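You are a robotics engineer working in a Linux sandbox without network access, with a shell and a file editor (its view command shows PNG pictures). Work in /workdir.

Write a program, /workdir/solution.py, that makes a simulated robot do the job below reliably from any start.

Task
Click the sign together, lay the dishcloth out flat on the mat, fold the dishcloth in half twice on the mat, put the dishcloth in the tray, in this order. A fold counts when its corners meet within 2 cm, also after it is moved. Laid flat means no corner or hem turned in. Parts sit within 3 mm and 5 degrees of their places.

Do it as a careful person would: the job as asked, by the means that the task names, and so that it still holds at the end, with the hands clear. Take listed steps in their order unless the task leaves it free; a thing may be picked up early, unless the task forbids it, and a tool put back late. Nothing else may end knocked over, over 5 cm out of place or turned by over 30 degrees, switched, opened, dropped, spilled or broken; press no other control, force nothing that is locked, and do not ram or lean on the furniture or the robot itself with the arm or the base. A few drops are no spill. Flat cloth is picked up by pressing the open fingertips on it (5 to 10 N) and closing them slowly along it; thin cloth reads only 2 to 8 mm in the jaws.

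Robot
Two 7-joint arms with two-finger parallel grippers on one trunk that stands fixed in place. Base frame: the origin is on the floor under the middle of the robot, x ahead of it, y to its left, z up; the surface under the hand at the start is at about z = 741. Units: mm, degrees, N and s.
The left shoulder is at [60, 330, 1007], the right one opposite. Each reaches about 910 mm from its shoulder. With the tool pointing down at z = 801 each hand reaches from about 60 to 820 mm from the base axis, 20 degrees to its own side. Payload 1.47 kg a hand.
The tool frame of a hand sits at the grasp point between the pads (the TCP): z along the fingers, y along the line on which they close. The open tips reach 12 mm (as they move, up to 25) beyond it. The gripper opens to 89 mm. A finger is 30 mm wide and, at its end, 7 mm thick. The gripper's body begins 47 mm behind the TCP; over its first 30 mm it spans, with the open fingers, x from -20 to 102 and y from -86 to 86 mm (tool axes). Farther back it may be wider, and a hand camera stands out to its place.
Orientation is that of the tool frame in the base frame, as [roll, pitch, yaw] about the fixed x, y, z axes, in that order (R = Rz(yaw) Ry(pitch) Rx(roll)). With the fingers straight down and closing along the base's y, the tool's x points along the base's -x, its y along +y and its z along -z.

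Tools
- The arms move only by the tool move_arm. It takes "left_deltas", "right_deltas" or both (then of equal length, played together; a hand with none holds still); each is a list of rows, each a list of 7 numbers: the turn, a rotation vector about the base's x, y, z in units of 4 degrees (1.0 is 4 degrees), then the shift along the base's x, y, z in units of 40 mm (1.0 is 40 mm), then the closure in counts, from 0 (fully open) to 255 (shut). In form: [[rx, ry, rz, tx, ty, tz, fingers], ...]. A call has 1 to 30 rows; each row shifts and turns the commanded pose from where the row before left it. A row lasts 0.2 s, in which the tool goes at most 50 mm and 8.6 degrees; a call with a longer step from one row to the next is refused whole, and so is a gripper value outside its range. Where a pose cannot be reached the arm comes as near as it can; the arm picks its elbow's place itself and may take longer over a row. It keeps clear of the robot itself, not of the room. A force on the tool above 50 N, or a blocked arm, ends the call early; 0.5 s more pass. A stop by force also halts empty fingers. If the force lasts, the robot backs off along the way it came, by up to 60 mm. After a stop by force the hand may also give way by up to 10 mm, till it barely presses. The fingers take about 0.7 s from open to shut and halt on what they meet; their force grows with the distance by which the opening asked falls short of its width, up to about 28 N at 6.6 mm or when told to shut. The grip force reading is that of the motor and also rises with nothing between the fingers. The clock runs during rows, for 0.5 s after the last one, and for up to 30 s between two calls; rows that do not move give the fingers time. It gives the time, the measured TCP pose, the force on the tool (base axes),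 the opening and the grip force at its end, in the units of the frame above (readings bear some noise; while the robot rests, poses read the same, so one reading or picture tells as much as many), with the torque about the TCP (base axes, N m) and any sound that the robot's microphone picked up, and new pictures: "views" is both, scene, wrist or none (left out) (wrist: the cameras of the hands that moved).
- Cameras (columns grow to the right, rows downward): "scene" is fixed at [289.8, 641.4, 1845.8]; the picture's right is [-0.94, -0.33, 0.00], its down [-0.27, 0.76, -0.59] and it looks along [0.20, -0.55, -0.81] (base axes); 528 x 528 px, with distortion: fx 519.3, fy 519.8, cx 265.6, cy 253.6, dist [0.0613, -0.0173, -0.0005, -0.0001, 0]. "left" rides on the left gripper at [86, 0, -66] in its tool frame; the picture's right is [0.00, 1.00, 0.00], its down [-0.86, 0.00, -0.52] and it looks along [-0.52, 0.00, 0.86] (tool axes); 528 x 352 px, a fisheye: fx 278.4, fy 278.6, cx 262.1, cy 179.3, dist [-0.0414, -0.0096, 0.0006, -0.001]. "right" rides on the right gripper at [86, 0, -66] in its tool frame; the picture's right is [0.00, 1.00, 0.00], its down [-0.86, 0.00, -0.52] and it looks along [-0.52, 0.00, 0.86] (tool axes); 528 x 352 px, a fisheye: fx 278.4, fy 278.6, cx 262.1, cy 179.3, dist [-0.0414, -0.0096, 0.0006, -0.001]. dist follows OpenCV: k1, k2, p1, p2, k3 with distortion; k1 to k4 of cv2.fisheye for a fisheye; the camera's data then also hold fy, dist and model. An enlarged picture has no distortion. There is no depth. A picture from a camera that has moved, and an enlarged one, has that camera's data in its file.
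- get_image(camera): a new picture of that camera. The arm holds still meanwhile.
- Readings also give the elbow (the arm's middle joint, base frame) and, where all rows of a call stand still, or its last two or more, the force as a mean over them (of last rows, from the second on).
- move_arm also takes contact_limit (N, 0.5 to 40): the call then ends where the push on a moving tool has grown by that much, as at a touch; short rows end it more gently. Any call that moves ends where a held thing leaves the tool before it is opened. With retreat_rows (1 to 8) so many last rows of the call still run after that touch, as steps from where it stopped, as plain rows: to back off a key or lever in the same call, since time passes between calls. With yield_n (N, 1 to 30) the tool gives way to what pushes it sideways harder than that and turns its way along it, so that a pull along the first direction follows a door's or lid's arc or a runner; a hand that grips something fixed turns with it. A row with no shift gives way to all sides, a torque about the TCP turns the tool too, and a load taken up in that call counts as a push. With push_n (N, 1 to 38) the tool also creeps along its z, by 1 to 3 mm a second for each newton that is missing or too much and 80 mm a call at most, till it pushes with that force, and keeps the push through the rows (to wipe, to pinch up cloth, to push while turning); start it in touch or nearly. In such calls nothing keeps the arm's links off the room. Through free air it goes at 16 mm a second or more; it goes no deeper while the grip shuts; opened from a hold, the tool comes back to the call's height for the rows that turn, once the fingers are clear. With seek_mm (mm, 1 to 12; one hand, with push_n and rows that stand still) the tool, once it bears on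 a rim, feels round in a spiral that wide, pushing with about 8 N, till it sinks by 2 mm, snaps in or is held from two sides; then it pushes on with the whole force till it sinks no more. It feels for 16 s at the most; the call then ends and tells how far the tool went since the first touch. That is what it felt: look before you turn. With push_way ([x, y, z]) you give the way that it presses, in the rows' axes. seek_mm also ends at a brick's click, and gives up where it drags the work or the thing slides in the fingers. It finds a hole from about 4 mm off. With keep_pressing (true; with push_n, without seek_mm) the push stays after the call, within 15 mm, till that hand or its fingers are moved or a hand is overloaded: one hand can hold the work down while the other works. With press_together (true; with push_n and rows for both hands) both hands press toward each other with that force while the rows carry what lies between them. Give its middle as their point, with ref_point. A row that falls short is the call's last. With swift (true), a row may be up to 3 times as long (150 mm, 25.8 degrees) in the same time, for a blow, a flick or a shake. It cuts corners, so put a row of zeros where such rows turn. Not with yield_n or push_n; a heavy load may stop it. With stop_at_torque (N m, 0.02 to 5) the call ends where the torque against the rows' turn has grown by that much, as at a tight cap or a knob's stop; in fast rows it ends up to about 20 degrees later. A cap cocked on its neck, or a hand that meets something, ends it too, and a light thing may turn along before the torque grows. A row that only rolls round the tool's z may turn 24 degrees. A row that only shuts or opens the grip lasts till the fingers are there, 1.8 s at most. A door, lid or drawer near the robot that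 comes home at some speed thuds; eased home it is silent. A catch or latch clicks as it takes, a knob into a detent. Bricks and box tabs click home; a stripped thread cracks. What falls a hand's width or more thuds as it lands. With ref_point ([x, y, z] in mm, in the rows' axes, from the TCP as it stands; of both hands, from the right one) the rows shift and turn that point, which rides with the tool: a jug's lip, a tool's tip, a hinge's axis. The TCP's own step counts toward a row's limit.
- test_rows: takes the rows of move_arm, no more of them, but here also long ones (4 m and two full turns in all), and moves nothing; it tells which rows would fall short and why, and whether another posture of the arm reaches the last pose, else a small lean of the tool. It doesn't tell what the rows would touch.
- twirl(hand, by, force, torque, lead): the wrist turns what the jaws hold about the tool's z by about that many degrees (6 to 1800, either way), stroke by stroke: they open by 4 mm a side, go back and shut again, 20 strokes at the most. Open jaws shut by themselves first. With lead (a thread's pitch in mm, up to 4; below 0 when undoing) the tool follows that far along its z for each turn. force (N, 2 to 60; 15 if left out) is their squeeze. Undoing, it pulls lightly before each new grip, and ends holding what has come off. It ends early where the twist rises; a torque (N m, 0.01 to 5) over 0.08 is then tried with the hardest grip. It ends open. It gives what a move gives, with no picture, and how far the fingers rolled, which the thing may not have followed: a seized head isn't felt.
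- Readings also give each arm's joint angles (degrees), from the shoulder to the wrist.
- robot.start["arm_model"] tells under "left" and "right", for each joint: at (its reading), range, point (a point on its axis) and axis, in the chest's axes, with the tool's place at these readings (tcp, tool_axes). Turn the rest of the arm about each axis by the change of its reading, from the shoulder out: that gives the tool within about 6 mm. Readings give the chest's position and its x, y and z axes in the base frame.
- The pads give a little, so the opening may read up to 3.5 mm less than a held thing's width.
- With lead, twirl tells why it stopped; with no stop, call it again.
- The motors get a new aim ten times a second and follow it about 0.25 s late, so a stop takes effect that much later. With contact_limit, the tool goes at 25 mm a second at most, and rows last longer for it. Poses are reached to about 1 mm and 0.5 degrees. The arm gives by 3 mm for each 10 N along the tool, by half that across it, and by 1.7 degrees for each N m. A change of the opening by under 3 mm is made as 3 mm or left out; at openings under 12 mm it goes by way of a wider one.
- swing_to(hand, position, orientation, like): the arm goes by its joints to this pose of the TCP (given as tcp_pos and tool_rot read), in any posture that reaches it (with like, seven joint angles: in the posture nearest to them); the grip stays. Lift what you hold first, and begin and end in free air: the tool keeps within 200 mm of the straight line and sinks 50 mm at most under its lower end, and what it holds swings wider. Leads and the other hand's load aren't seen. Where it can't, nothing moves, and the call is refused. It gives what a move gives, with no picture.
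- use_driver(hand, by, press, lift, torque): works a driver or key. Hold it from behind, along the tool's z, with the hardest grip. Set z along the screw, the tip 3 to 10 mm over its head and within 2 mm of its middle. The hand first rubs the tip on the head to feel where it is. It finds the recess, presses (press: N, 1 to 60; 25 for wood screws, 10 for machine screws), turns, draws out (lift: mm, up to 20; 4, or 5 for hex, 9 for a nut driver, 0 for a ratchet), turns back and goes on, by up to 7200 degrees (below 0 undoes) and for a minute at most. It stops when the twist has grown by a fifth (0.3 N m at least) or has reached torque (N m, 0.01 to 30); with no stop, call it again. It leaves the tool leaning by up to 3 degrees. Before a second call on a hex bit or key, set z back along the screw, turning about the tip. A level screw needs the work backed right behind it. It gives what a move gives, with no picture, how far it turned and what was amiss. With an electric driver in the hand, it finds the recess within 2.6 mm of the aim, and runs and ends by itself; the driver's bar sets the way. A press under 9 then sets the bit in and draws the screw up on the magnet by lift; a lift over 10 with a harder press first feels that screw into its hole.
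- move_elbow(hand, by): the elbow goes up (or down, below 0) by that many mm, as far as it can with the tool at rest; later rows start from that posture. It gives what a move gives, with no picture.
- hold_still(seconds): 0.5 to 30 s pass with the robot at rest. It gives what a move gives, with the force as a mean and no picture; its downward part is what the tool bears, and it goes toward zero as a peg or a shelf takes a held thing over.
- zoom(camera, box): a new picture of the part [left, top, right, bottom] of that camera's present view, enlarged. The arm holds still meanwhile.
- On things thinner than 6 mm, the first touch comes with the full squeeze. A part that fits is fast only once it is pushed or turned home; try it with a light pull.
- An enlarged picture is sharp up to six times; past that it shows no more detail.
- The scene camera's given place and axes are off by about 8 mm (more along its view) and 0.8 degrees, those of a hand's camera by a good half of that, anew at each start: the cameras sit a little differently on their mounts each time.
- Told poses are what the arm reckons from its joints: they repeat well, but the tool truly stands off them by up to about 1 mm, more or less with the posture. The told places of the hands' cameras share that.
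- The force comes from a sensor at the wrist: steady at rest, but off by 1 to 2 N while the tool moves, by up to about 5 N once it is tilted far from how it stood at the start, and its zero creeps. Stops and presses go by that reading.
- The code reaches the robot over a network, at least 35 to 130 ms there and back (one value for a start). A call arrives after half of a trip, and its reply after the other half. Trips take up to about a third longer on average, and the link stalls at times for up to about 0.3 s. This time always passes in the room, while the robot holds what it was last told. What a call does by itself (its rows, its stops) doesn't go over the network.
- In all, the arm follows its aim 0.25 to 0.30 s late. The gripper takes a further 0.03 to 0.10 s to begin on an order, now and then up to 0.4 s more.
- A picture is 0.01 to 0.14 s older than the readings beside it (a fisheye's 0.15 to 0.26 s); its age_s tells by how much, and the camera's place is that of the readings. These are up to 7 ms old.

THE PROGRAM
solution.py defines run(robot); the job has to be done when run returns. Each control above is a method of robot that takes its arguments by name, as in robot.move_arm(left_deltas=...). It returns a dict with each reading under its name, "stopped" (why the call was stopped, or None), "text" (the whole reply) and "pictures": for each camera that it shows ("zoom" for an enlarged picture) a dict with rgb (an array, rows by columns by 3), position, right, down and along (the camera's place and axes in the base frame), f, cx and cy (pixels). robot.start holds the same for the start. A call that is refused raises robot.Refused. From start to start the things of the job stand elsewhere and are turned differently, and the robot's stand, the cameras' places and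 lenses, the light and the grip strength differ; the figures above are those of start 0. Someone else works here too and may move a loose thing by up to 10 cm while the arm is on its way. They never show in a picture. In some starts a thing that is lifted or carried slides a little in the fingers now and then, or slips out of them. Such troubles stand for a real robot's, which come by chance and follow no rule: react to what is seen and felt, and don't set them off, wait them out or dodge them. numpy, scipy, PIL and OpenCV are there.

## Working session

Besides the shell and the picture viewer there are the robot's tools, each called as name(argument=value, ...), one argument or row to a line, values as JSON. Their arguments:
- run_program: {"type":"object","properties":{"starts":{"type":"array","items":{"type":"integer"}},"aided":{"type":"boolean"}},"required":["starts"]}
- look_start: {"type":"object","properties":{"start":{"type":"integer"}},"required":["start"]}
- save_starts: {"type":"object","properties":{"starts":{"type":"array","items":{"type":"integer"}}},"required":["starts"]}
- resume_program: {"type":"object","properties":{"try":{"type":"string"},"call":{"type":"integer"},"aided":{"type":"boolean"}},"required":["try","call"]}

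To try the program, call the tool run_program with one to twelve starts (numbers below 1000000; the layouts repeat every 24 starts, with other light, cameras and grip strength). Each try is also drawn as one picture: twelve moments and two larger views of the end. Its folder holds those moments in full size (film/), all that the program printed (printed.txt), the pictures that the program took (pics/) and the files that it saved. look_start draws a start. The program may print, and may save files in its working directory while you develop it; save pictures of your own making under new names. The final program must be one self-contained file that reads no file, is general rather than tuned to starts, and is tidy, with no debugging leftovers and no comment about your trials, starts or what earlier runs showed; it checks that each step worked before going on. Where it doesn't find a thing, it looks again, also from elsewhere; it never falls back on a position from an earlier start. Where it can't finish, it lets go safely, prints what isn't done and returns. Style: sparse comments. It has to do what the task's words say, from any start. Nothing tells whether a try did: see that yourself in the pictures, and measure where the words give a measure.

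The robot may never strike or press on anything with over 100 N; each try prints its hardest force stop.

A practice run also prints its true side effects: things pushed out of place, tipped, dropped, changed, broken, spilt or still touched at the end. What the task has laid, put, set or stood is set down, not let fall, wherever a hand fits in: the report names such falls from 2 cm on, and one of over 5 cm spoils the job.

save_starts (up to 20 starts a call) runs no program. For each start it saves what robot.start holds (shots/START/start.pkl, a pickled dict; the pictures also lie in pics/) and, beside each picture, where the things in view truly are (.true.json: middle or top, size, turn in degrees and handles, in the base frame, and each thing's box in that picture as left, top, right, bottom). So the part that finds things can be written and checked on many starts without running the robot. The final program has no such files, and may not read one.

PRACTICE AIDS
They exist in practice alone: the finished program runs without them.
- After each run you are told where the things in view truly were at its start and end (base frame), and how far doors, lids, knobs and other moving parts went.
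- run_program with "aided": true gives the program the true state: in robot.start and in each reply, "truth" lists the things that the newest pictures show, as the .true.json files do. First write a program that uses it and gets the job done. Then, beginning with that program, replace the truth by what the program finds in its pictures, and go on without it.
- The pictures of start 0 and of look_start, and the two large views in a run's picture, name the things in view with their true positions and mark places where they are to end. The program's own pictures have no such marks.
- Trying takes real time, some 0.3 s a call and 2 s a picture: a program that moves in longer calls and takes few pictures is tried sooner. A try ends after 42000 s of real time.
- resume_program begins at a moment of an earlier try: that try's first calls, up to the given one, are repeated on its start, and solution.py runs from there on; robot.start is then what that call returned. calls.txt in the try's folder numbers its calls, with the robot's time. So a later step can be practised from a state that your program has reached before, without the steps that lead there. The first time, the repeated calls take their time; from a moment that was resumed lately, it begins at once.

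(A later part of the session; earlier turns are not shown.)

```bash
cd /workdir; cat src/i_fold.py; cat src/j_main.py; cat src/dbg.py; cat dev/e66.py; cat dev/cfgs.txt
```

```text
# ---------------------------------------------------------------- folding

def ease(n):
    return (1 - cos(180 * ramp(n))) / 2


def fold_track(p, R, middle, goal, way, hang, twist):
    """Lifts the cloth till it hangs, turns it about its middle and lays it down, dragging the hem at first so that it trails."""
    lay = polyline([(-hang - CFG['run'], hang), (15 - hang - CFG['run'], hang - 20), (60 - hang, hang - 50), (-3, 11)], 16)
    top = goal - way * (hang + CFG['run'])
    moves = [(middle + Z * hang * t, 0) for t in (0, *ramp(hang // 12))]
    moves += [(middle + (top - middle) * t + Z * hang, twist * t) for t in (*ease(26 if hang > 200 else 14), 1, 1, 1)]
    moves += [(goal + way * d + Z * z, twist) for d, z in (*lay, (0, 7))]
    return [(centre + turn(Z, angle) @ (p - middle), turn(Z, angle) @ R) for centre, angle in moves]


def pinches(point, outward, lean):
    """Both tool poses that put the outer corners of the fingertips on this point, the tool leaning outward."""
    R = tool(bearing(outward), -lean)
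    return [(point - R @ (15, 0, tip(50)), R @ turn(Z, spin)) for spin in (0, 180)]


def plan_fold(rig, ends, middle, lays, hang):
    """The easiest of the lays (goal, way, twist, drawback), with its pair of stances."""
    plans = []
    for (goal, way, twist, drawback), order in itertools.product(lays, (1, -1)):
        with contextlib.suppress(Failed):
            pair = best_pair(*(stances(hand, [fold_track(p, R, middle, goal, way, hang, twist) for p, R in end], 50, drawback, 16)
                               for hand, end in zip(rig.hands, ends[::order])), CFG['apart'])
            plans.append((pair, goal, way))
    if not plans:
        raise Failed("the hands cannot reach the cloth")
    return min(plans, key=lambda plan: sum(stance.cost for stance in plan[0]))


def pinch(hands, least):
    closing = [(None, None, 50)] * 5 + [(None, None, 50 * (1 - t)) for t in ramp(8)] + [(None, None, 0)] * 2
    together(hands, [closing] * len(hands), push_n=CFG['pp'], push_way=[0, 0, -1])
    dbg2('pinch', [float(hand.width) for hand in hands])
    if min(hand.width for hand in hands) < least:
        together(hands, [[(hand.aim_p + Z * 6, None, w) for w in (20, 40, 50, 50)] for hand in hands])
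        rise(hands)
        raise Failed("the cloth was not pinched")


def fold(rig, pair, way, least, hang):
    """Pinches the two ends of a middle line, lifts the cloth till it hangs double and lays it down this way."""
    hands = approach(pair, 50)
    pinch(hands, least)
    n = hang // 12 + 1
    if CFG['pics'] > 1 and hang < 200:
        together(hands, [[(p, R, None) for p, R in stance.track[1:3]] + [(None, None, None)] * 3 for stance in pair])
        for hand in hands: dzoom(hand, hand.p - Z * 25, 110)
    together(hands, [[(p, R, None) for p, R in stance.track[3 if CFG['pics'] > 1 and hang < 200 else 1:n]] + [(None, None, None)] * 3 for stance in pair]); hung(rig, 'up', unit(at(hands[0].p - hands[1].p, 0)))
    together(hands, [[(p, R, None) for p, R in stance.track[n:]] for stance in pair])
    together(hands, [[(hand.aim_p + way * w / 2, None, w) for w in (10, 20, 30, 40, 50, 50)] for hand in hands])
    rise(hands)
    together(hands, [hand.line(hand.aim_p + Y * hand.sign * 110 + Z * 60, rows=6) for hand in hands])


def fold_across(rig, cloth):
    """Lays the left half underneath, where its bulging hem shows from under the other."""
    c = CFG
    ends = (cloth.corners[0] + cloth.corners[1]) / 2, (cloth.corners[2] + cloth.corners[3]) / 2
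    middle, away = (ends[0] + ends[1]) / 2, unit(ends[0] - ends[1])
    left = np.cross(Z, away)
    grips = [pinches(end - away * sign * 7 + left * c['off'], turn(Z, c['psi']) @ away * sign, 0) for end, sign in zip(ends, (1, -1))]
    lays = []
    for course, (dx, dy) in itertools.product(c['courses'], c['places']):
        lays.append((rig.mat[0] + (dx, dy, 0) + heading(course) * 100, heading(course), wrap(course - bearing(left)), len(lays) / 2))
    pair, goal, way = plan_fold(rig, grips, middle, lays, 210)
    fold(rig, pair, way, 1.2, 210)
    return goal - way * 100, way


def fold_again(rig, half, way):
    """One hand takes the crease, the other the lower layer's margin, which carries the upper layer with it."""
    c = CFG
    local, crease = (half.corners - half.p) @ half.R, int(np.sign(way @ half.R[:, 1]))
    points = []
    for side, inset, skew in ((crease, c['inf'], c['sk']), (-crease, c['inn'], 0)):
        along = local[CORNERS[:, 1] == side, 0].mean() + skew
        points.append(half.point((along, half.edge(1, side, along, 25) - side * inset)))
    middle, line = (points[0] + points[1]) / 2, unit(points[0] - points[1])
    grips = [pinches(point, line * side, lean) for point, side, lean in zip(points, (1, -1), (c['lf'], c['ln']))]
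    ahead = np.cross(line, Z) * -np.sign(np.cross(line, Z)[1])
    lays = [(rig.mat[0] + turn(Z, twist) @ ahead * 70 + (dx, dy, 0), turn(Z, twist) @ ahead, twist, abs(twist) / 10 + abs(dy) / 80 + abs(dx) / 30)
            for twist, dx, dy in itertools.product((0, 15, -15, 30, -30), (0, -40), (0, 60, -60))]
    pair, goal, way = plan_fold(rig, grips, middle, lays, 151)
    c['crease'] = turn(Z, bearing(way) - bearing(ahead)) @ line
    fold(rig, pair, way, c['least2'], 151)
    return goal - way * 70, way


# ---------------------------------------------------------------- putting the cloth away

def scoop(stance, outward, bite, thickness, least):
    """Takes all layers at an edge: one finger holds them down while the other, bearing on the mat, sweeps them up."""
    hand, opening, (p, R), axis = stance.hand, bite + 8, stance.track[0], np.cross(outward, Z)
    roll = np.degrees(thickness / (opening + 7))
    approach([stance], opening)
    hand.play(hand.line(R=turn(axis, -roll) @ R) + [(None, None, None)] * 3)
    idle, unloaded = hand.torque, hand.force
    push = CFG['push']; aim = (CFG['share'] - 0.5) * (opening + 7)
    for _ in range(5):
        together([hand], [[(None, turn(axis, -roll) @ R, None)] * 6], push_n=push)
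        load = hand.force - unloaded
        lever = (1000 * (hand.torque - idle) @ axis - tip(opening) * load @ outward) / max(load[2], 3)
        dbg2('lever %.1f aim %.1f roll %.2f' % (lever, aim, roll), hand.p, load, hand.width)
        if abs(lever - aim) < 4:
            break
        roll += (aim - lever) * push / 320
    start = hand.aim_p
    sweep = [(start - outward * opening / 2 * t, turn(axis, -roll - CFG['droll'] * t) @ R, opening * (1 - t)) for t in ramp(CFG['sweep'])]
    together([hand], [sweep + [(None, None, 0)] * 6], push_n=push)
    w, low = float(hand.width), hand.aim_p
    together([hand], [hand.line(low + Z * 30 - outward * 3, R, step=8) + [(None, None, None)] * 2])
    dbg('scoop', w, float(hand.width)); CFG['read'] = w, float(hand.width); CFG['C'] = corners_true(hand.rig, True)
    if hand.width < least:
        together([hand], [hand.line(low + Z * 10, step=8) + [(low + Z * 10 + outward * w / 2, None, w) for w in range(14, 85, 14)]])
        rise([hand])
        raise Failed("not all layers of the cloth were taken")


def see_tray(rig):
    """Places the tray afresh and returns a chart of it."""
    rig.left.park()
    tray = rig.fixtures["tray"][0]
    views = [view for d in (-70, 70) for view in look_down(rig.right, at(tray.centre, TABLE) + tray.R[:, 0] * d)]
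    if not views:
        raise Failed("no camera can be brought over the tray")
    find_tray(rig, Chart(views))
    centre = rig.fixtures["tray"][0].centre
    return Chart(views, centre - (210, 130, 0), centre + (210, 130, 0))


@contextlib.contextmanager
def hollow_tray(rig):
    """Lets the tray count by its sloping walls alone."""
    tray = rig.fixtures["tray"][0]
    rig.fixtures["tray"] = [Box(tray.centre + tray.R[:, axis] * sign * (tray.half[axis] - inset), tray.R @ turn((Y, -X)[axis], sign * lean),
                                np.where(np.arange(3) == axis, 6, (*(2 * tray.half[:2]), 64 / cos(lean))))
                            for axis, inset, lean in ((0, 33, 45), (1, 22, 32)) for sign in (1, -1)]
    try:
        yield tray
    finally:
        rig.fixtures["tray"] = [tray]


def ways_over(tray, p, outward):
    """Tracks that draw the cloth by its spine over the tray's rim and lay it on the floor behind."""
    across = tray.R[:, 1]
    goal = tray.centre + np.cross(across, Z) * np.clip((p - tray.centre) @ np.cross(across, Z), -25, 25)
    ahead, length = unit(at(goal - p, 0)), norm(at(goal - p, 0))
    rim = length - 137 / abs(ahead @ across)
    way = polyline([(0, 30), (max(5, rim - 130), 35), (max(10, rim - 50), min(100, CFG['H'])), (rim + 20, CFG['H']), (rim + CFG['Hs'], CFG['H']), (length + CFG['dx'], 24)], CFG['ds'])
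    for spin, lean in itertools.product((90, -90), (36, 28, 20, 12)):
        R, axis, twist = tool(bearing(outward) + spin), np.cross(Z, ahead), wrap(bearing(ahead) - bearing(outward))
        track = []
        for i, (s, z) in enumerate(way):
            t = min(1, (i + 1) / 12)
            now = turn(axis, lean * t) @ turn(Z, twist * t) @ R
            track.append((at(p, MAT) + ahead * s + Z * z - now[:, 2] * tip(0), now))
        parted = track[-1][0] + turn(axis, lean) @ -ahead * 14
        leaving = [(parted + ahead * 35 * t + Z * 60 * t * t, now) for t in ramp(8)]
        yield [(p, R), *track, *leaving], (45 - lean) / 3


def put_away(rig, quarter, way, bite):
    hand, side = rig.right, np.sign(way @ quarter.R[:, 1])
    outward = quarter.R[:, 1] * side
    along = -CFG['so'] * np.sign(CFG['crease'] @ quarter.R[:, 0])
    p = quarter.point((along, quarter.edge(1, side, along, 25) - side * (bite / 2 - 4))) + Z * (tip(bite + 8) + 2)
    with hollow_tray(rig) as tray:
        tracks, drawbacks = zip(*ways_over(tray, p - outward * (bite / 2 + 7) + Z * 30, outward))
        stance = easiest(stances(hand, [[(p, track[0][1]), *track] for track in tracks], 34, np.array(drawbacks), 24))
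    dbg2('way', stance.cost.round(1), stance.track[-1][1][:, 2])
    scoop(stance, outward, bite, 4.0, 0)
    rows = [(p, R, None) for p, R in stance.track[2:]]; n = len(rows) - 8
    together([hand], [rows[:n * 2 // 5]]); dbg('a', spread(corners_true(rig, True)).round())
    together([hand], [rows[n * 2 // 5:n * 7 // 10]]); dbg('b', spread(corners_true(rig, True)).round(), float(hand.width)); rig.call('zoom', camera='scene', box=scene_box(rig, hand.p - Z * 40 + Y * 60, 60))
    together([hand], [rows[n * 7 // 10:n]]); dbg('c', spread(corners_true(rig, True)).round())
    up = hand.aim_R[:, 1] * np.sign(hand.aim_R[2, 1])
    together([hand], [[(hand.aim_p + up * (w - 6) / 2, None, w) for w in (14, 22, 34, 34)] + rows[-8:]])
    rise([hand])
    hand.move(at(tray.centre, 960), tool(bearing(hand.aim_R[:, 0] + hand.aim_R[:, 2] * 1e-6)))


# ---------------------------------------------------------------- the job

def persist(rig, step):
    """Runs a step, which begins by looking, until it has worked."""
    for attempt in range(3):
        try:
            return step(rig, attempt)
        except Failed as why:
            print(f"Trying again: {why}.")
            back_off(rig)
    raise Hopeless("it failed three times")


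def first_fold(rig, attempt):
    fold_lengthwise(rig, lay_out(rig, rig.mat[0] + Y * (0 if attempt else 350)))


def second_fold(rig, attempt):
    strip = see_cloth(rig, rig.mat[0] + X * 35, HALF)
    report(rig, strip, 'strip')
    if not strip.is_neat():
        raise Failed("the first fold is not neat")
    fold_across(rig, strip, CFG['d'] + 4 * attempt)


def into_tray(rig, attempt):
    see_tray(rig)
    quarter = see_cloth(rig, rig.mat[0] + X * 35, QUARTER)
    report(rig, quarter, 'quarter'); rig.right.eye.zoom(quarter.p, 260)
    if not quarter.is_neat():
        raise Failed("the second fold is not neat")
    put_away(rig, quarter, CFG['td'] + 3 * attempt)
    laid = Cloth(see_tray(rig), QUARTER)
    report(rig, laid, 'tray'); rig.right.eye.zoom(laid.p, 300)

# ======== development only
import pickle, time
np.set_printoptions(precision=2, suppress=True, linewidth=200)
LOG = []; CAP=1300; VERBOSE=False
_call = Rig.call
def _logged(self, control, **a):
    if len(LOG)>CAP: raise Hopeless("call cap")
    r = _call(self, control, **a); LOG.append(r); return r
Rig.call = _logged
def show(h, tag=''):
    r = h.rig.reading; s = h.side
    extra = ' / '.join(l for l in r['text'].split('\n') if l and not l.startswith(('left_', 'right_', 'chest', 'time', 'left joints', 'right joints')))
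    print(tag, '#%d' % len(LOG), 't', r['time'], s[0], r[s + '_tcp_pos'], r[s + '_tool_rot'], 'F', r[s + '_ft_force'], 'T', r[s + '_wrist_torque'], 'w', r[s + '_gripper_width'], 'q', np.round(r[s + '_joint angles']).astype(int).tolist(), extra)
def truth(rig, name, say=True):
    for r in LOG[::-1] + [rig.robot.start]:
        t = [t for t in r.get('truth') or [] if t['name'] == name]
        if t:
            if say: print('  T', name, [(k.get('centre', k.get('top')), k.get('yaw'), k.get('tilt'), k.get('foot_top_z')) for k in t])
            return t
def dzoom(h, P, size):
    p, R = h.p, h.R
    Q = np.array([[0, 1, 0], [-.8567, 0, -.5158], [-.5158, 0, .8567]]) @ (R.T @ (P - p) - [86, 0, -66])
    r = np.hypot(Q[0], Q[1]) + 1e-9; th = np.arctan2(r, Q[2]); d = th * (1 - .0414 * th ** 2)
    u = 278 * d * Q[:2] / r + [264, 176]; hw = min(174, size / 2 / norm(Q) * 278); u = np.clip(u, hw, [528 - hw, 352 - hw])
    return h.rig.call('zoom', camera=h.side, box=[int(u[0] - hw), int(u[1] - hw), int(u[0] + hw), int(u[1] + hw)])['pictures']['zoom']
def dlook(P, yaw, elev, dist):
    R = tool(yaw, 90 - elev + 31)
    return np.array(P) - R @ [-.5158, 0, .8567] * dist - R @ [86, 0, -66], R
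def nextcfg():
    import fcntl; lock=open('/workdir/dev/lock','w'); fcntl.flock(lock,fcntl.LOCK_EX)
    L = open('/workdir/dev/cfgs.txt').read().strip().split('\n'); open('/workdir/dev/cfgs.txt', 'w').write('\n'.join(L[1:]) + '\n'); print('CFG', L[0]); return eval('dict(%s)' % L[0])
def true_part(t):
    cls={'sign foot':Foot,'sign post':Post,'card frame':Frame,'offer card':Card,'header clip':Clip}[t['name']]
    R=turn(Z,t['yaw'])
    if cls is Post and t['tilt']>45: R=R@turn(Y,90)
    if cls is Card: R=R@turn(X,-t['tilt'])
    q=cls(np.zeros(3),R); q.place(np.array(t['centre'],float)-R[:,2]*q.height/2,R)
    if cls in (Foot,Frame) and q.p[2]<745: q.place(at(q.p,TABLE),R)
    return q
def true_scene(rig,T):
    M=np.array(T['mat'][0]['top']); F=at(M+[225,100,0],740)
    rig.parts=[Foot(F,turn(Z,-90))]+[true_part(t) for n in ('sign post','card frame','offer card','header clip') for t in T[n]]
    c=T['offer card'][0]; rig.fixtures['block']=[Box(at(np.array(c['centre'])-heading(c['yaw']+90)*1.5,TABLE+10),turn(Z,c['yaw']),(76,28,20))]
    t=T['show tray'][0]; rig.fixtures['tray']=[Box(at(t['top'],771),turn(Z,t['yaw']),(275,407,63))]
    t=T['leaflet'][0] if 'leaflet' in T else dict(centre=F+[185,30,0],yaw=-90)
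    c=np.array(t['centre'],float); R=turn(Z,t['yaw'])
    rig.fixtures['leaflet']=[Box(at(c,873)+R@[0,s*46,0],R@turn(X,s*19),(420,10,282)) for s in (1,-1)]
    return M
_measure=measure; SHOTS=[]; KEEP=False; MUTE=None
def measure(rig,part,views,*a,**k):
    p0,R0=part.centre,part.R; before=part.pose; s=_measure(rig,part,views,*a,**k)
    if KEEP: pickle.dump(dict(name=part.name,before=before,after=part.pose,held=bool(part.holder),a=a,k=k,screens=[(b.centre,b.R,b.half*2) for b in screens(rig,part)],views=[({**v.picture,'rgb':cv2.imencode('.png',v.picture['rgb'])[1]},v.p,v.R,v.width,v.mount) for v in views]),open('m%03d.pkl'%len(SHOTS),'wb'))
    if MUTE is not None: MUTE.append(s)
    else: (dbg if s<.62 or norm(part.centre-p0)>3.5 else dbg2)('  meas m%d'%len(SHOTS),part.name,'sup %.2f'%s,part.centre.round(1),'d',(part.centre-p0).round(1),turn_between(R0,part.R).round(1))
    for v in views:
        im=(255*(v.rgb/255)**.7).astype(np.uint8); pts=np.vstack([outline(v,placed(m.look()[0],*m.pose),screens(rig,m),2)[0] for m in rig.parts if m.stands_on(part)])
        for u in v.project(pts): cv2.circle(im,tuple((u*8).round().astype(int).tolist()),11,(0,255,0),-1,shift=3)
        cv2.putText(im,'%d %s %.2f'%(len(LOG),part.name,s),(5,30),0,1,(255,0,255),2); cv2.imwrite('m%03d.jpg'%len(SHOTS),im[...,::-1]); SHOTS.append(0)
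    return s
def all_truth(rig):
    T={}
    for r in [rig.robot.start]+LOG:
        for t in r.get('truth') or []: T.setdefault(t['name'],{})[tuple(np.round(np.array(t.get('centre',t.get('top')))/30)) if 'post' in t['name'] else 0]=t
    return {k:list(v.values()) for k,v in T.items()}

def dbg2(*a): print('#%d'%len(LOG),*a,file=open('log.txt','a'))
def dbg(*a): dbg2(*a); QUIET or print('#%d'%len(LOG),*a)
QUIET=False
_rec=recognise
def recognise(rig,part,eye):
    global MUTE
    MUTE=[]; ok=_rec(rig,part,eye); (dbg2 if ok else dbg)(' rec m%d'%len(SHOTS),part.name,ok,np.round(MUTE,2),part.centre.round()); MUTE=None
    return ok
def corners_true(rig,fresh=False):
    if fresh: rig.call('get_image',camera='scene')
    t=truth(rig,'dishcloth',False)
    return np.array(t[0]['own_corners'])[ORDER or [0,1,2,3]] if t else np.zeros((4,3))
def spread(C): return max(norm(a-c) for a in C for c in C)
def fmt(a): return str(np.round(a).astype(int).tolist()).replace(' ','')
ORDER=[]
def report(rig,cloth,tag):
    C=corners_true(rig,True); M=rig.mat[0]; head='%s m%.2f a%.2f yaw %.0f'%(tag,cloth.match,cloth.area/cloth.size.prod(),cloth.yaw)
    if not C.any(): return dbg(head)
    dbg2(tag,fmt(C-M))
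    if tag in ('open','cover'):
        C0=np.array(truth(rig,'dishcloth',False)[0]['own_corners']); ORDER[:]=[int(((C0-C0.mean(0))@d).argmax()) for d in ((-1,-1,0),(-1,1,0),(1,1,0),(1,-1,0))]
        err=max(min(norm(c[:2]-k[:2]) for k in cloth.corners) for c in C)
        return dbg(head,'at',fmt((cloth.p-M)[:2]),'warp %.0f err %.0f'%(cloth.warp,err))
    if tag=='strip': return dbg(head,'top-bottom',fmt((C[0]-C[1])@cloth.R[:,:2]),fmt((C[3]-C[2])@cloth.R[:,:2]))
    out=cloth.R[:,0]*np.sign((C.mean(0)-cloth.p)@cloth.R[:,0]); side=cloth.R[:,1]*np.sign((C.mean(0)-cloth.p)@cloth.R[:,1])
    dbg(head,fmt((C[[0,2,3]]-C[1])@np.array([-out,side]).T),'SPREAD %.0f'%spread(C))
def hung(rig,tag,u):
    C=corners_true(rig,True); w=[float(h.width) for h in rig.hands if h.opening==0]
    if not C.any(): return dbg(tag,w)
    if spread(C)>200: return dbg2(tag,fmt((C[0]-C[1])@np.array([u,-Z]).T),fmt((C[3]-C[2])@np.array([u,-Z]).T),w)
    u=u*np.sign((truth(rig,'dishcloth',False)[0]['centre']-C.mean(0))@u); dbg(tag,fmt((C[[0,2,3]]-C[1])@np.array([u,-Z]).T),'S%.0f'%spread(C),w)
def recall(robot):
    p=[t for t in robot.start['truth'] if t['name']=='dishcloth'][0]['centre']
    for n in range(24):
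        for f in __import__('glob').glob('/workdir/shots/%d/pics/*.true.json'%n):
            j=__import__('json').load(open(f)); j=j if isinstance(j,list) else next(v for v in j.values() if isinstance(v,list))
            if any(t['name']=='dishcloth' and norm(np.subtract(t['centre'],p))<2.5 for t in j):
                rig=restore(robot,sorted(__import__('glob').glob('/workdir/states/%d.pkl'%(72+n)))[0]); fake_sign(rig); rig.layout=72+n; return rig
def keep(rig,name='state.pkl'):
    pickle.dump(dict(mat=rig.mat,low=rig.low,high=rig.high,fixtures={k:[(b.centre,b.R,b.half*2) for b in v] for k,v in rig.fixtures.items()},parts=[(q.name,q.pose) for q in rig.parts],mounts=[h.eye.mount for h in rig.hands]),open(name,'wb'))
def restore(robot,path):
    st=pickle.load(open(path,'rb')); rig=Rig(robot); rig.mat,rig.low,rig.high=st['mat'],st['low'],st['high']
    rig.fixtures={k:[Box(*b) for b in v] for k,v in st['fixtures'].items()}
    rig.parts=[{'foot':Foot,'post':Post,'frame':Frame,'card':Card,'clip':Clip}[n](*pose) for n,pose in st['parts']]
    for h,m in zip(rig.hands,st['mounts']): h.eye.mount,h.eye.calibrated=m,True
    return rig
def fake_sign(rig):
    f=rig.all(Foot)[0]; rig.fixtures['sign']=[Box(f.p+Z*85,f.R,(96,22,170))]
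CFG=dict(td=30,push=11,share=.58,droll=2.2,sweep=10,sense=-1,pics=1,pp=6,off=2,sk=0,psi=0,so=0,apart=2,ln=18,lf=18,inn=3,inf=3,least2=0,run=30,courses=(180,),places=((-20,-40),(-40,-40),(-20,0),(-40,20)),H=100,Hs=110,dx=55,ds=10)
def peek(rig,tag,zoom=None):
    C=corners_true(rig,True); dbg(tag,fmt(C-rig.mat[0]),'spread %.0f'%spread(C) if spread(C)<100 else '')
    return C
def shot(rig,tag):
    if not CFG['pics']: return
    peek(rig,tag); pic=LOG[-1]['pictures']['scene']; v=View(pic,Z,np.eye(3),0); u=v.project(at(rig.mat[0],800)); u=np.clip(u,110,418)
    rig.call('zoom',camera='scene',box=[int(k) for k in (*(u-110),*(u+110))])
def trace(rig,tag,way,second):
    if second or not CFG['trace']: return
    C=corners_true(rig,True); a,b=rig.left.p,rig.right.p; u=unit(at(a-b,0)); d=(C-(a+b)/2)@u
    dbg2(tag,'hem %.1f'%d.mean(),fmt(d)); CFG.setdefault('hems',[]).append(round(d.mean(),1))
def scene_box(rig,P,hw):
    pic=[r for r in LOG if 'scene' in (r.get('pictures') or {})][-1]['pictures']['scene']; u=np.clip(View(pic,Z,np.eye(3),0).project(P),hw,528-hw)
    return [int(k) for k in (*(u-hw),*(u+hw))]
def run(robot):
    global QUIET,CAP; QUIET=True; c=CFG
    rig=recall(robot); keep(rig); line=[l for l in open('/workdir/dev/cfgs.txt') if l.startswith('%d '%rig.layout)][0][3:].strip(); print('CFG',line)
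    c.update(course=0); c.update(eval('dict(%s)'%line))
    if c['course']==0: c.update(courses=(0,),places=((0,-20),(0,20),(-30,0)))
    try:
        cloth=lay_out(rig,rig.mat[0]+Y*350); dbg('flat')
        if c['course']==0: ORDER[:]=ORDER[::-1]
        place,way=fold_across(rig,cloth); QUIET=False
        half=see_cloth(rig,place,HALF); report(rig,half,'strip')
        place,way=fold_again(rig,half,way)
        q=see_cloth(rig,place,QUARTER); report(rig,q,'quarter'); rig.right.eye.zoom(q.p,300)
        if spread(corners_true(rig))>40: return
        put_away(rig,q,way,c['td'])
        laid=Cloth(see_tray(rig),QUARTER); report(rig,laid,'tray'); rig.right.eye.zoom(laid.p,300)
    except (Failed,Hopeless) as why: print('FAILED',why); peek(rig,'end')
72 course=0,H=100,pics=2
73 course=180,H=100,pics=2
74 course=0,H=85
75 course=0,H=120,so=20
76 course=0,H=100,ln=10,inn=5
77 course=180,H=85,pics=2
78 course=180,H=120
79 course=0,H=120,pics=2
80 course=180,H=100,so=20,ln=10,inn=5
81 course=0,H=85,so=20
82 course=180,H=100
83 course=0,H=100
```

```bash
cd /workdir; cat src/a_core.py src/b_view.py
```

```text
"""Click the price sign together, then lay out, fold twice and put away the dishcloth."""
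import collections
import contextlib
import functools
import itertools
import re

import cv2
import numpy as np
from scipy.optimize import least_squares
from scipy.spatial.transform import Rotation

X, Y, Z = np.eye(3)
TABLE = 740.0
MAT = 741.0


class Failed(Exception):
    """A step did not work."""


class Hopeless(Exception):
    """Trying again will not help."""


# ---------------------------------------------------------------- geometry

def unit(v):
    v = np.asarray(v, float)
    return v / np.linalg.norm(v, axis=-1, keepdims=True)


def norm(v):
    return np.linalg.norm(v, axis=-1)


def sin(deg):
    return np.sin(np.radians(deg))


def cos(deg):
    return np.cos(np.radians(deg))


def wrap(deg, period=360):
    return (deg + period / 2) % period - period / 2


def heading(deg):
    return np.array([cos(deg), sin(deg), 0.0])


def bearing(v):
    return np.degrees(np.arctan2(v[1], v[0]))


def at(p, z):
    return np.array([p[0], p[1], z], float)


def turn(axis, deg):
    return Rotation.from_rotvec(unit(axis) * np.radians(deg)).as_matrix()


def turn_between(R0, R1):
    return Rotation.from_matrix(R1 @ R0.T).as_rotvec(degrees=True)


def tool(azimuth, tilt=0.0, roll=0.0):
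    """Fingers down, camera side toward the azimuth; a positive tilt points them to that side."""
    return turn(Z, azimuth) @ turn(Y, -tilt) @ turn(X, roll) @ np.diag([1.0, -1.0, -1.0])


def tip(width):
    """How far the fingertips reach beyond the TCP at this opening."""
    return 12 + 13 * np.sqrt(max(0.0, 1 - (width / 89) ** 2))


def ramp(n):
    return np.arange(1, n + 1) / n


def polyline(points, step):
    points = np.array(points, float)
    s = np.r_[0, np.cumsum(norm(np.diff(points, axis=0)))]
    marks = ramp(int(np.ceil(s[-1] / step))) * s[-1]
    return np.stack([np.interp(marks, s, column) for column in points.T], 1)


class Box:
    def __init__(self, centre, R, size):
        self.centre, self.R, self.half = np.array(centre, float), R, np.array(size, float) / 2

    def lattice(self):
        return block(*np.outer(self.half, np.linspace(-1, 1, 7))) @ self.R.T + self.centre

    def distance(self, points):
        d = np.abs((points - self.centre) @ self.R) - self.half
        return norm(np.maximum(d, 0)) + np.minimum(d.max(-1), 0)

    def hides(self, origin, points, margin):
        start, ways = (origin - self.centre) @ self.R, (points - origin) @ self.R + 1e-9
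        a, b = (-self.half - margin - start) / ways, (self.half + margin - start) / ways
        enter, leave = np.minimum(a, b).max(-1), np.maximum(a, b).min(-1)
        return (enter < leave) & (enter < 1) & (enter > 0)


def boxed(pieces, p, R):
    return [Box(p + R @ (piece.min(0) + piece.max(0)) / 2, R, np.ptp(piece, axis=0)) for piece in pieces]


def balls_in(low, high, radius):
    """Spheres (x, y, z, r) that line the inside of a box."""
    low, high = np.array(low) + radius, np.array(high) - radius
    axes = [np.linspace(a, b, 1 + int(np.ceil(abs(b - a) / (1.6 * radius) - 1e-6))) for a, b in zip(low, high)]
    return np.array([(*p, radius) for p in itertools.product(*axes)])


@functools.lru_cache(None)
def hand_shape(width):
    w, t = width / 2, tip(width)
    linkage = [(x, w + y, t - z, 10) for x in (-4, 4) for y, z in ((10, 46), (22, 55), (34, 64), (42 - w / 5, 68 + w / 4))]
    finger = np.vstack([balls_in((-15, w, t - 14), (15, w + 7, t), 3.5),
                        balls_in((-15, w, t - 44), (15, w + 14, t - 13), 7), linkage])
    body = np.vstack([balls_in((-24, -51, -75), (24, 51, -46), 12),
                      balls_in((-36, -52, -175), (36, 52, -70), 26),
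                      balls_in((-54, -18, -122), (-30, 18, -80), 12),
                      balls_in((76, -20, -102), (110, 20, -60), 14),
                      [(45, 0, -115, 12), (65, 0, -103, 12), (0, 0, -200, 44), (0, 0, -245, 48)]])
    return np.vstack([finger, finger * [1, -1, 1, 1], body])


# ---------------------------------------------------------------- kinematics

class Chain:
    """Batched kinematics of one arm, from the model that the robot tells."""

    def __init__(self, start, side):
        model = start["arm_model"][side]
        origin, axes = np.array(start["chest position"]), np.array(start["chest axes"])
        self.zero, self.limits = np.array(model["at"]), np.array(model["range"])
        self.points = np.array(model["point"]) @ axes + origin
        self.axes = unit(np.array(model["axis"]) @ axes)
        self.tcp = np.array(model["tcp"]) @ axes + origin
        self.frame = Rotation.from_matrix((np.array(model["tool_axes"]) @ axes).T).as_matrix()
        self.skew = np.array([np.cross(np.eye(3), a) for a in self.axes])
        self.shoulder = self.points[0]

    def forward(self, q):
        d = np.radians(q - self.zero)[..., None, None]
        turns = np.eye(3) + np.sin(d) * self.skew + (1 - np.cos(d)) * (self.skew @ self.skew)
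        R, t = np.tile(np.eye(3), (len(q), 1, 1)), np.zeros((len(q), 3))
        points, axes = np.empty((2, len(q), 7, 3))
        for i in range(7):
            points[:, i], axes[:, i] = R @ self.points[i] + t, R @ self.axes[i]
            R = R @ turns[:, i]
            t = points[:, i] - R @ self.points[i]
        return R @ self.tcp + t, R @ self.frame, points, axes

    def linearise(self, q, p, R):
        p0, R0, points, axes = self.forward(q)
        error = np.c_[p - p0, 200 * Rotation.from_matrix(R @ R0.swapaxes(1, 2)).as_rotvec()]
        return error, np.concatenate([np.cross(axes, p0[:, None] - points), 200 * axes], 2)

    def solve(self, p, R, q, relax=30):
        """Joint angles and a strain figure (above 10: out of reach) for each pose, starting from q."""
        weight = np.array([0, 0, 60, 0, 20, 0, 3.0])
        for i in range(relax + 12):
            error, Jt = self.linearise(q, p, R)
            error *= np.minimum(1, 120 / (norm(error) + 1e-9))[:, None]
            pull = weight * (i < relax)
            step = np.linalg.solve(Jt @ Jt.swapaxes(1, 2) + np.diag(pull + 40),
                                   Jt @ error[..., None] - (pull * np.radians(q))[..., None])[..., 0]
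            q = np.clip(q + np.clip(np.degrees(step), -20, 20), self.limits[:, 0] + 3, self.limits[:, 1] - 3)
        error, Jt = self.linearise(q, p, R)
        margin = np.minimum(q - self.limits[:, 0], self.limits[:, 1] - q)
        agility = np.linalg.svd(Jt, compute_uv=False)[:, -1]
        strain = ((q[:, 2] / 50) ** 2 + (q[:, 4] / 70) ** 2 + (q[:, 6] / 170) ** 2
                  + (np.maximum(0, 25 - margin) ** 2).sum(1) / 80
                  + (np.maximum(0, 50 - q[:, 3]) / 9) ** 2 + (np.maximum(0, 50 - agility) / 18) ** 2)
        return q, strain + np.where(norm(error) > 1, 100 + norm(error), 0)

    def postures(self, p, R):
        """The most relaxed posture, elbow up, for each pose."""
        p, R = np.reshape(p, (-1, 3)), np.reshape(R, (-1, 3, 3))
        out = p - 240 * R[:, :, 2] - self.shoulder
        base = np.degrees(np.arctan2(out[:, 1], out[:, 0])) * self.axes[0, 2].round()
        seeds = np.array([(0, 10, 0, 105, q5, q6, q7) for q5, q6 in ((0, 60), (0, -40), (50, 40), (-50, 40))
                          for q7 in (-110, 0, 110)], float)
        q = np.tile(seeds, (len(p), 1))
        q[:, 0] = np.repeat(base, len(seeds))
        q, strain = self.solve(np.repeat(p, len(seeds), 0), np.repeat(R, len(seeds), 0), q)
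        best = strain.reshape(len(p), -1).argmin(1) + np.arange(len(p)) * len(seeds)
        return q[best], strain[best]

    def links(self, q):
        """Spheres along the upper arm and the cranked forearm."""
        points, axes = self.forward(q)[2:]
        shoulder, elbow, wrist = points[:, 1], points[:, 3], points[:, 4]
        crank = wrist - axes[:, 4] * ((wrist - elbow) * axes[:, 4]).sum(1, keepdims=True) * 0.7
        balls = [np.c_[a + (b - a) * t, np.full(len(q), radius)] for a, b, radius, count
                 in ((shoulder, elbow, 66.0, 4), (elbow, crank, 58.0, 2), (crank, wrist, 52.0, 4)) for t in ramp(count)]
        return np.stack(balls, 1)


# ---------------------------------------------------------------- motion

class Rig:
    """The robot with its latest readings and what is known to stand around it."""

    def __init__(self, robot):
        self.robot, self.reading, self.settled, self.rows_played = robot, robot.start, False, 0
        self.fixtures, self.parts = {"unseen": [Box((950, 0, TABLE + 130), np.eye(3), (460, 1400, 260))]}, []
        self.mat, self.low, self.high, self.doubted, self.dropped = None, None, None, [], False
        self.left, self.right = self.hands = Hand(self, "left"), Hand(self, "right")

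    def call(self, control, **arguments):
        try:
            reply = getattr(self.robot, control)(**arguments)
        except self.robot.Refused as why:
            raise Failed(f"{control} was refused: {why}") from None
        if "left_tcp_pos" in reply:
            self.reading, self.settled = reply, control == "hold_still"
        return reply

    def all(self, kind):
        return [part for part in self.parts if type(part) is kind]

    def settle(self):
        """Pictures lag behind the readings, so they only count once the arms have come to rest."""
        if not self.settled:
            self.call("hold_still", seconds=0.8)

    def play(self, tracks, **options):
        """Runs (position, orientation, opening) rows for each hand; None keeps a value. Returns why it stopped."""
        for first in range(0, len(next(iter(tracks.values()))), 30):
            before = {hand: (hand.aim_p, hand.aim_R) for hand in tracks}
            rows = {hand.side + "_deltas": [hand.row(*pose) for pose in track[first:first + 30]]
                    for hand, track in tracks.items()}
            try:
                stopped = self.call("move_arm", views="none", **rows, **options)["stopped"]
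            except Failed:
                for hand, aim in before.items():
                    hand.aim_p, hand.aim_R = aim
                raise
            self.rows_played = first + next((int(n) for n in re.findall(r"in row (\d+)", stopped or "")), 30)
            for hand in tracks:
                if stopped or "push_n" in options:
                    hand.aim_p = hand.p
                if stopped and norm(turn_between(hand.R, hand.aim_R)) > 1.5:
                    hand.aim_R = hand.R
            if stopped:
                return stopped
        return None

    def clearance(self, balls, ignore=(), floor=True):
        """Least gap between each set of spheres and the room."""
        gap = balls[..., 2] - TABLE if floor else np.full(balls.shape[:-1], 999.0)
        loose = [part.boxes() for part in self.parts if part not in ignore and not part.holder]
        for box in itertools.chain(*self.fixtures.values(), *loose):
            gap = np.minimum(gap, box.distance(balls[..., :3]))
        return (gap - balls[..., 3]).min(-1)


class Hand:
    def __init__(self, rig, side):
        self.rig, self.side = rig, side
        self.sign = 1 if side == "left" else -1
        self.chain = Chain(rig.robot.start, side)
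        self.aim_p, self.aim_R = self.p, self.R
        self.opening = 0.0 if self.read("finger_force") > 10 else float(self.width)
        self.held, self.squeezed = None, 0.0
        self.eye = Eye(self)

    def read(self, name):
        return np.array(self.rig.reading[f"{self.side}_{name}"], float)

    p = property(lambda self: self.read("tcp_pos"))
    R = property(lambda self: Rotation.from_euler("xyz", self.read("tool_rot"), degrees=True).as_matrix())
    q = property(lambda self: self.read("joint angles"))
    width = property(lambda self: self.read("gripper_width"))
    force = property(lambda self: self.read("ft_force"))
    torque = property(lambda self: self.read("wrist_torque"))
    other = property(lambda self: self.rig.right if self.sign > 0 else self.rig.left)

    def outward(self, p):
        return bearing(p - self.chain.shoulder)

    def row(self, p, R, opening):
        p = self.aim_p if p is None else np.array(p, float)
        R = self.aim_R if R is None else R
        self.opening = self.opening if opening is None else float(opening)
        row = [*turn_between(self.aim_R, R) / 4, *(p - self.aim_p) / 40, np.clip(255 * (1 - self.opening / 89), 0, 255)]
        self.aim_p, self.aim_R = p, R
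        return [float(v) for v in row]

    def play(self, track, **options):
        return self.rig.play({self: track}, **options)

    def line(self, p=None, R=None, opening=None, step=25.0, rows=None):
        p = self.aim_p if p is None else np.array(p, float)
        spin = np.zeros(3) if R is None else turn_between(self.aim_R, R)
        rows = rows or int(max(1, np.ceil(norm(p - self.aim_p) / step), np.ceil(norm(spin) / 6)))
        return [(self.aim_p + (p - self.aim_p) * t,
                 Rotation.from_rotvec(spin * t, degrees=True).as_matrix() @ self.aim_R, opening) for t in ramp(rows)]

    def move(self, p=None, R=None, opening=None, step=25.0, rest=0):
        """A straight move through free air, which has to arrive."""
        p, R = self.aim_p if p is None else p, self.aim_R if R is None else R
        for _ in range(2):
            stopped = self.play(self.line(p, R, opening, step) + [(None, None, None)] * rest)
            if stopped:
                break
            if norm(self.p - p) < 3 and norm(turn_between(self.R, R)) < 2:
                return
            self.aim_p, self.aim_R = self.p, self.R
        raise Failed(f"the {self.side} hand did not arrive: {stopped or 'out of reach'}")

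    def grip(self, opening):
        if opening != self.opening:
            self.play([(None, None, opening)] + [(None, None, None)] * (2 if opening == 0 else 0))

    def shape(self, p, R, opening):
        balls = np.vstack([hand_shape(round(float(opening))), *([self.held.balls()] if self.held else [])])
        centres = np.einsum("nij,kj->nki", np.reshape(R, (-1, 3, 3)), balls[:, :3]) + np.reshape(p, (-1, 1, 3))
        return np.concatenate([centres, np.broadcast_to(balls[:, 3:], (*centres.shape[:2], 1))], 2)

    def body(self, q, opening):
        p, R = self.chain.forward(q)[:2]
        return np.concatenate([self.shape(p, R, opening), self.chain.links(q)], 1)

    def room(self, q, opening, ignore=(), alone=False):
        """Least gap to the room and, unless that is going to make way, to the other arm in each posture."""
        mine = self.body(q, opening)
        if alone:
            return self.rig.clearance(mine, ignore)
        theirs = self.other.body(self.other.q[None], self.other.width)[0]
        large, theirs = mine[:, mine[0, :, 3] > 10], theirs[theirs[:, 3] > 10]
        apart = norm(large[:, :, None, :3] - theirs[:, :3]) - large[:, :, None, 3] - theirs[:, 3]
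        return np.minimum(self.rig.clearance(mine, ignore), apart.min((1, 2)) - 30)

    def route(self, goal):
        """Postures from here to the goal that keep clear, raising the arm where needed."""
        start, best = self.q, None
        ends = self.room(np.array([start, goal]), self.width).min()
        for lift, fold in ((0, 0), (12, 0), (20, 15), (32, 20), (45, 35)):
            up = np.array([0, -lift, 0, fold, 0, 0, 0.0])
            via = [start, goal] if lift == 0 else [start, *np.clip([start + up, goal + up], *(self.chain.limits + [6, -6]).T), goal]
            gap = self.room(polyline(via, 4), self.width).min()
            if best is None or gap > best[0]:
                best = gap, via
            if gap > min(30, ends - 2):
                break
        if best[0] < min(6, ends - 2):
            raise Failed(f"no clear way for the {self.side} arm")
        return best[1]

    def swing(self, q):
        """Goes to a posture along the joints' straight line, in parts that the robot takes as given."""
        start = self.q
        p = self.chain.forward(start + (q - start) * np.linspace(0, 1, 13)[:, None])[0]
        bulge = norm(p - np.linspace(p[0], p[-1], 13)).max()
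        if bulge > 120 or p[:, 2].min() < min(p[0, 2], p[-1, 2]) - 30:
            self.swing((start + q) / 2)
            return self.swing(q)
        p, R = (v[0] for v in self.chain.forward(q[None])[:2])
        try:
            stopped = self.rig.call("swing_to", hand=self.side, position=p.tolist(), like=q.tolist(),
                                    orientation=Rotation.from_matrix(R).as_euler("xyz", degrees=True).tolist())["stopped"]
        except Failed:
            if np.abs(q - start).max() < 25:
                raise
            self.swing((start + q) / 2)
            return self.swing(q)
        self.aim_p, self.aim_R = (self.p, self.R) if stopped else (p, R)
        if stopped:
            raise Failed(f"the {self.side} arm was stopped: {stopped}")

    def go(self, p, R, q=None):
        if q is None:
            (q,), (strain,) = self.chain.postures(p, R)
            if strain > 100:
                raise Failed(f"the {self.side} arm cannot reach {np.round(p)}")
        if np.abs(q - self.q).max() < 12 and self.room(polyline([self.q, q + 1e-3], 3), self.width).min() > 10:
            return self.move(p, R)
        for posture in self.route(q)[1:]:
            self.swing(posture)

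    def home_in(self, p, R):
        """Corrects for the play in the joints."""
        self.move(p, R, step=10, rest=2)
        if norm(self.p - p) > 0.4:
            self.move(self.aim_p + p - self.p, rest=2)

    def park(self):
        p = np.array([330, self.sign * 600, 1010.0])
        if norm(self.p - p) > 20:
            self.go(p, tool(self.outward(p)))
# ---------------------------------------------------------------- cameras

class View:
    """A hand camera's picture; the mount is a turn and a shift that correct the told camera, in tool axes."""

    def __init__(self, picture, p, R, width, mount=np.zeros(6)):
        self.picture, self.p, self.R, self.width = picture, p, R, float(width)
        self.rgb = picture["rgb"].astype(np.float32)
        self.size = np.array(self.rgb.shape[1::-1])
        self.focal = np.array([picture["f"], picture.get("fy", picture["f"])])
        self.middle = np.array([picture["cx"], picture["cy"]])
        self.fisheye = picture["dist"] if picture.get("model") == "fisheye" else None
        self.mounted(mount)

    def mounted(self, mount):
        self.mount = mount
        twist = Rotation.from_rotvec(self.R @ mount[3:], degrees=True).as_matrix()
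        self.origin = self.picture["position"] + self.R @ mount[:3]
        self.axes = np.array([self.picture[k] for k in ("right", "down", "along")]) @ twist.T
        return self

    def project(self, points):
        q = (points - self.origin) @ self.axes.T
        if self.fisheye is None:
            return q[..., :2] / np.maximum(q[..., 2:], 1) * self.focal + self.middle
        r = norm(q[..., :2])[..., None] + 1e-9
        angle = np.minimum(np.arctan2(r, q[..., 2:]), 1.4)
        return q[..., :2] / r * angle * np.polyval([*self.fisheye[::-1], 1], angle ** 2) * self.focal + self.middle

    def rays(self, pixels):
        q = (np.asarray(pixels, float) - self.middle) / self.focal
        if self.fisheye is None:
            return unit(np.concatenate([q, np.ones_like(q[..., :1])], -1)) @ self.axes
        angle = r = norm(q)[..., None] + 1e-9
        for _ in range(6):
            angle = r / np.polyval([*self.fisheye[::-1], 1], angle ** 2)
        return np.concatenate([q / r * np.sin(angle), np.cos(angle)], -1) @ self.axes

    def onto(self, pixels, z):
        rays = self.rays(pixels)
        return self.origin + rays * (z - self.origin[2]) / np.minimum(rays[..., 2:], -1e-3)


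class Eye:
    def __init__(self, hand):
        self.hand, self.mount, self.calibrated = hand, np.zeros(6), False
        start = hand.rig.robot.start
        first = start["pictures"].get(hand.side) or hand.rig.call("get_image", camera=hand.side)["pictures"][hand.side]
        self.lens = View(first, hand.p, hand.R, hand.width)
        self.place = hand.R.T @ (first["position"] - hand.p)
        self.axis = hand.R.T @ first["along"]

    def view(self, picture):
        return View(picture, self.hand.p, self.hand.R, self.hand.width, self.mount)

    def wide(self):
        self.hand.rig.settle()
        return self.view(self.hand.rig.call("get_image", camera=self.hand.side)["pictures"][self.hand.side])

    def zoom(self, point, size):
        """An enlarged picture about this many millimetres across."""
        hand, lens = self.hand, self.lens.mounted(self.mount)
        hand.rig.settle()
        point = lens.p + lens.R @ hand.R.T @ (point - hand.p)
        half = np.clip(np.arctan(size / 2 / norm(point - lens.origin)) * lens.focal[0], 30, lens.size[1] / 2 - 1)
        middle = np.clip(lens.project(point), half, lens.size - half)
        box = [int(v) for v in (*(middle - half), *(middle + half))]
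        return self.view(hand.rig.call("zoom", camera=hand.side, box=box)["pictures"]["zoom"])

    def pose(self, point, R, distance, pitch=0.0):
        """Where the TCP has to be to see the point at this distance, so many degrees above the picture's middle."""
        return point - R @ (turn(Y, pitch) @ self.axis * distance + self.place)

    def vantages(self, point, azimuths, tilts, distances, pitch=12.0, alone=False):
        """Reachable, clear poses (p, R, q, strain) from which the point is seen."""
        hand = self.hand
        poses = [(self.pose(point, tool(azimuth, tilt), distance, pitch), tool(azimuth, tilt))
                 for azimuth in azimuths for tilt in tilts for distance in distances]
        q, strain = hand.chain.postures(*map(np.array, zip(*poses)))
        clear = hand.room(q, 89, alone=alone) > 12
        return [(*pose, q[i], strain[i]) for i, pose in enumerate(poses) if clear[i] and strain[i] < 9]
```

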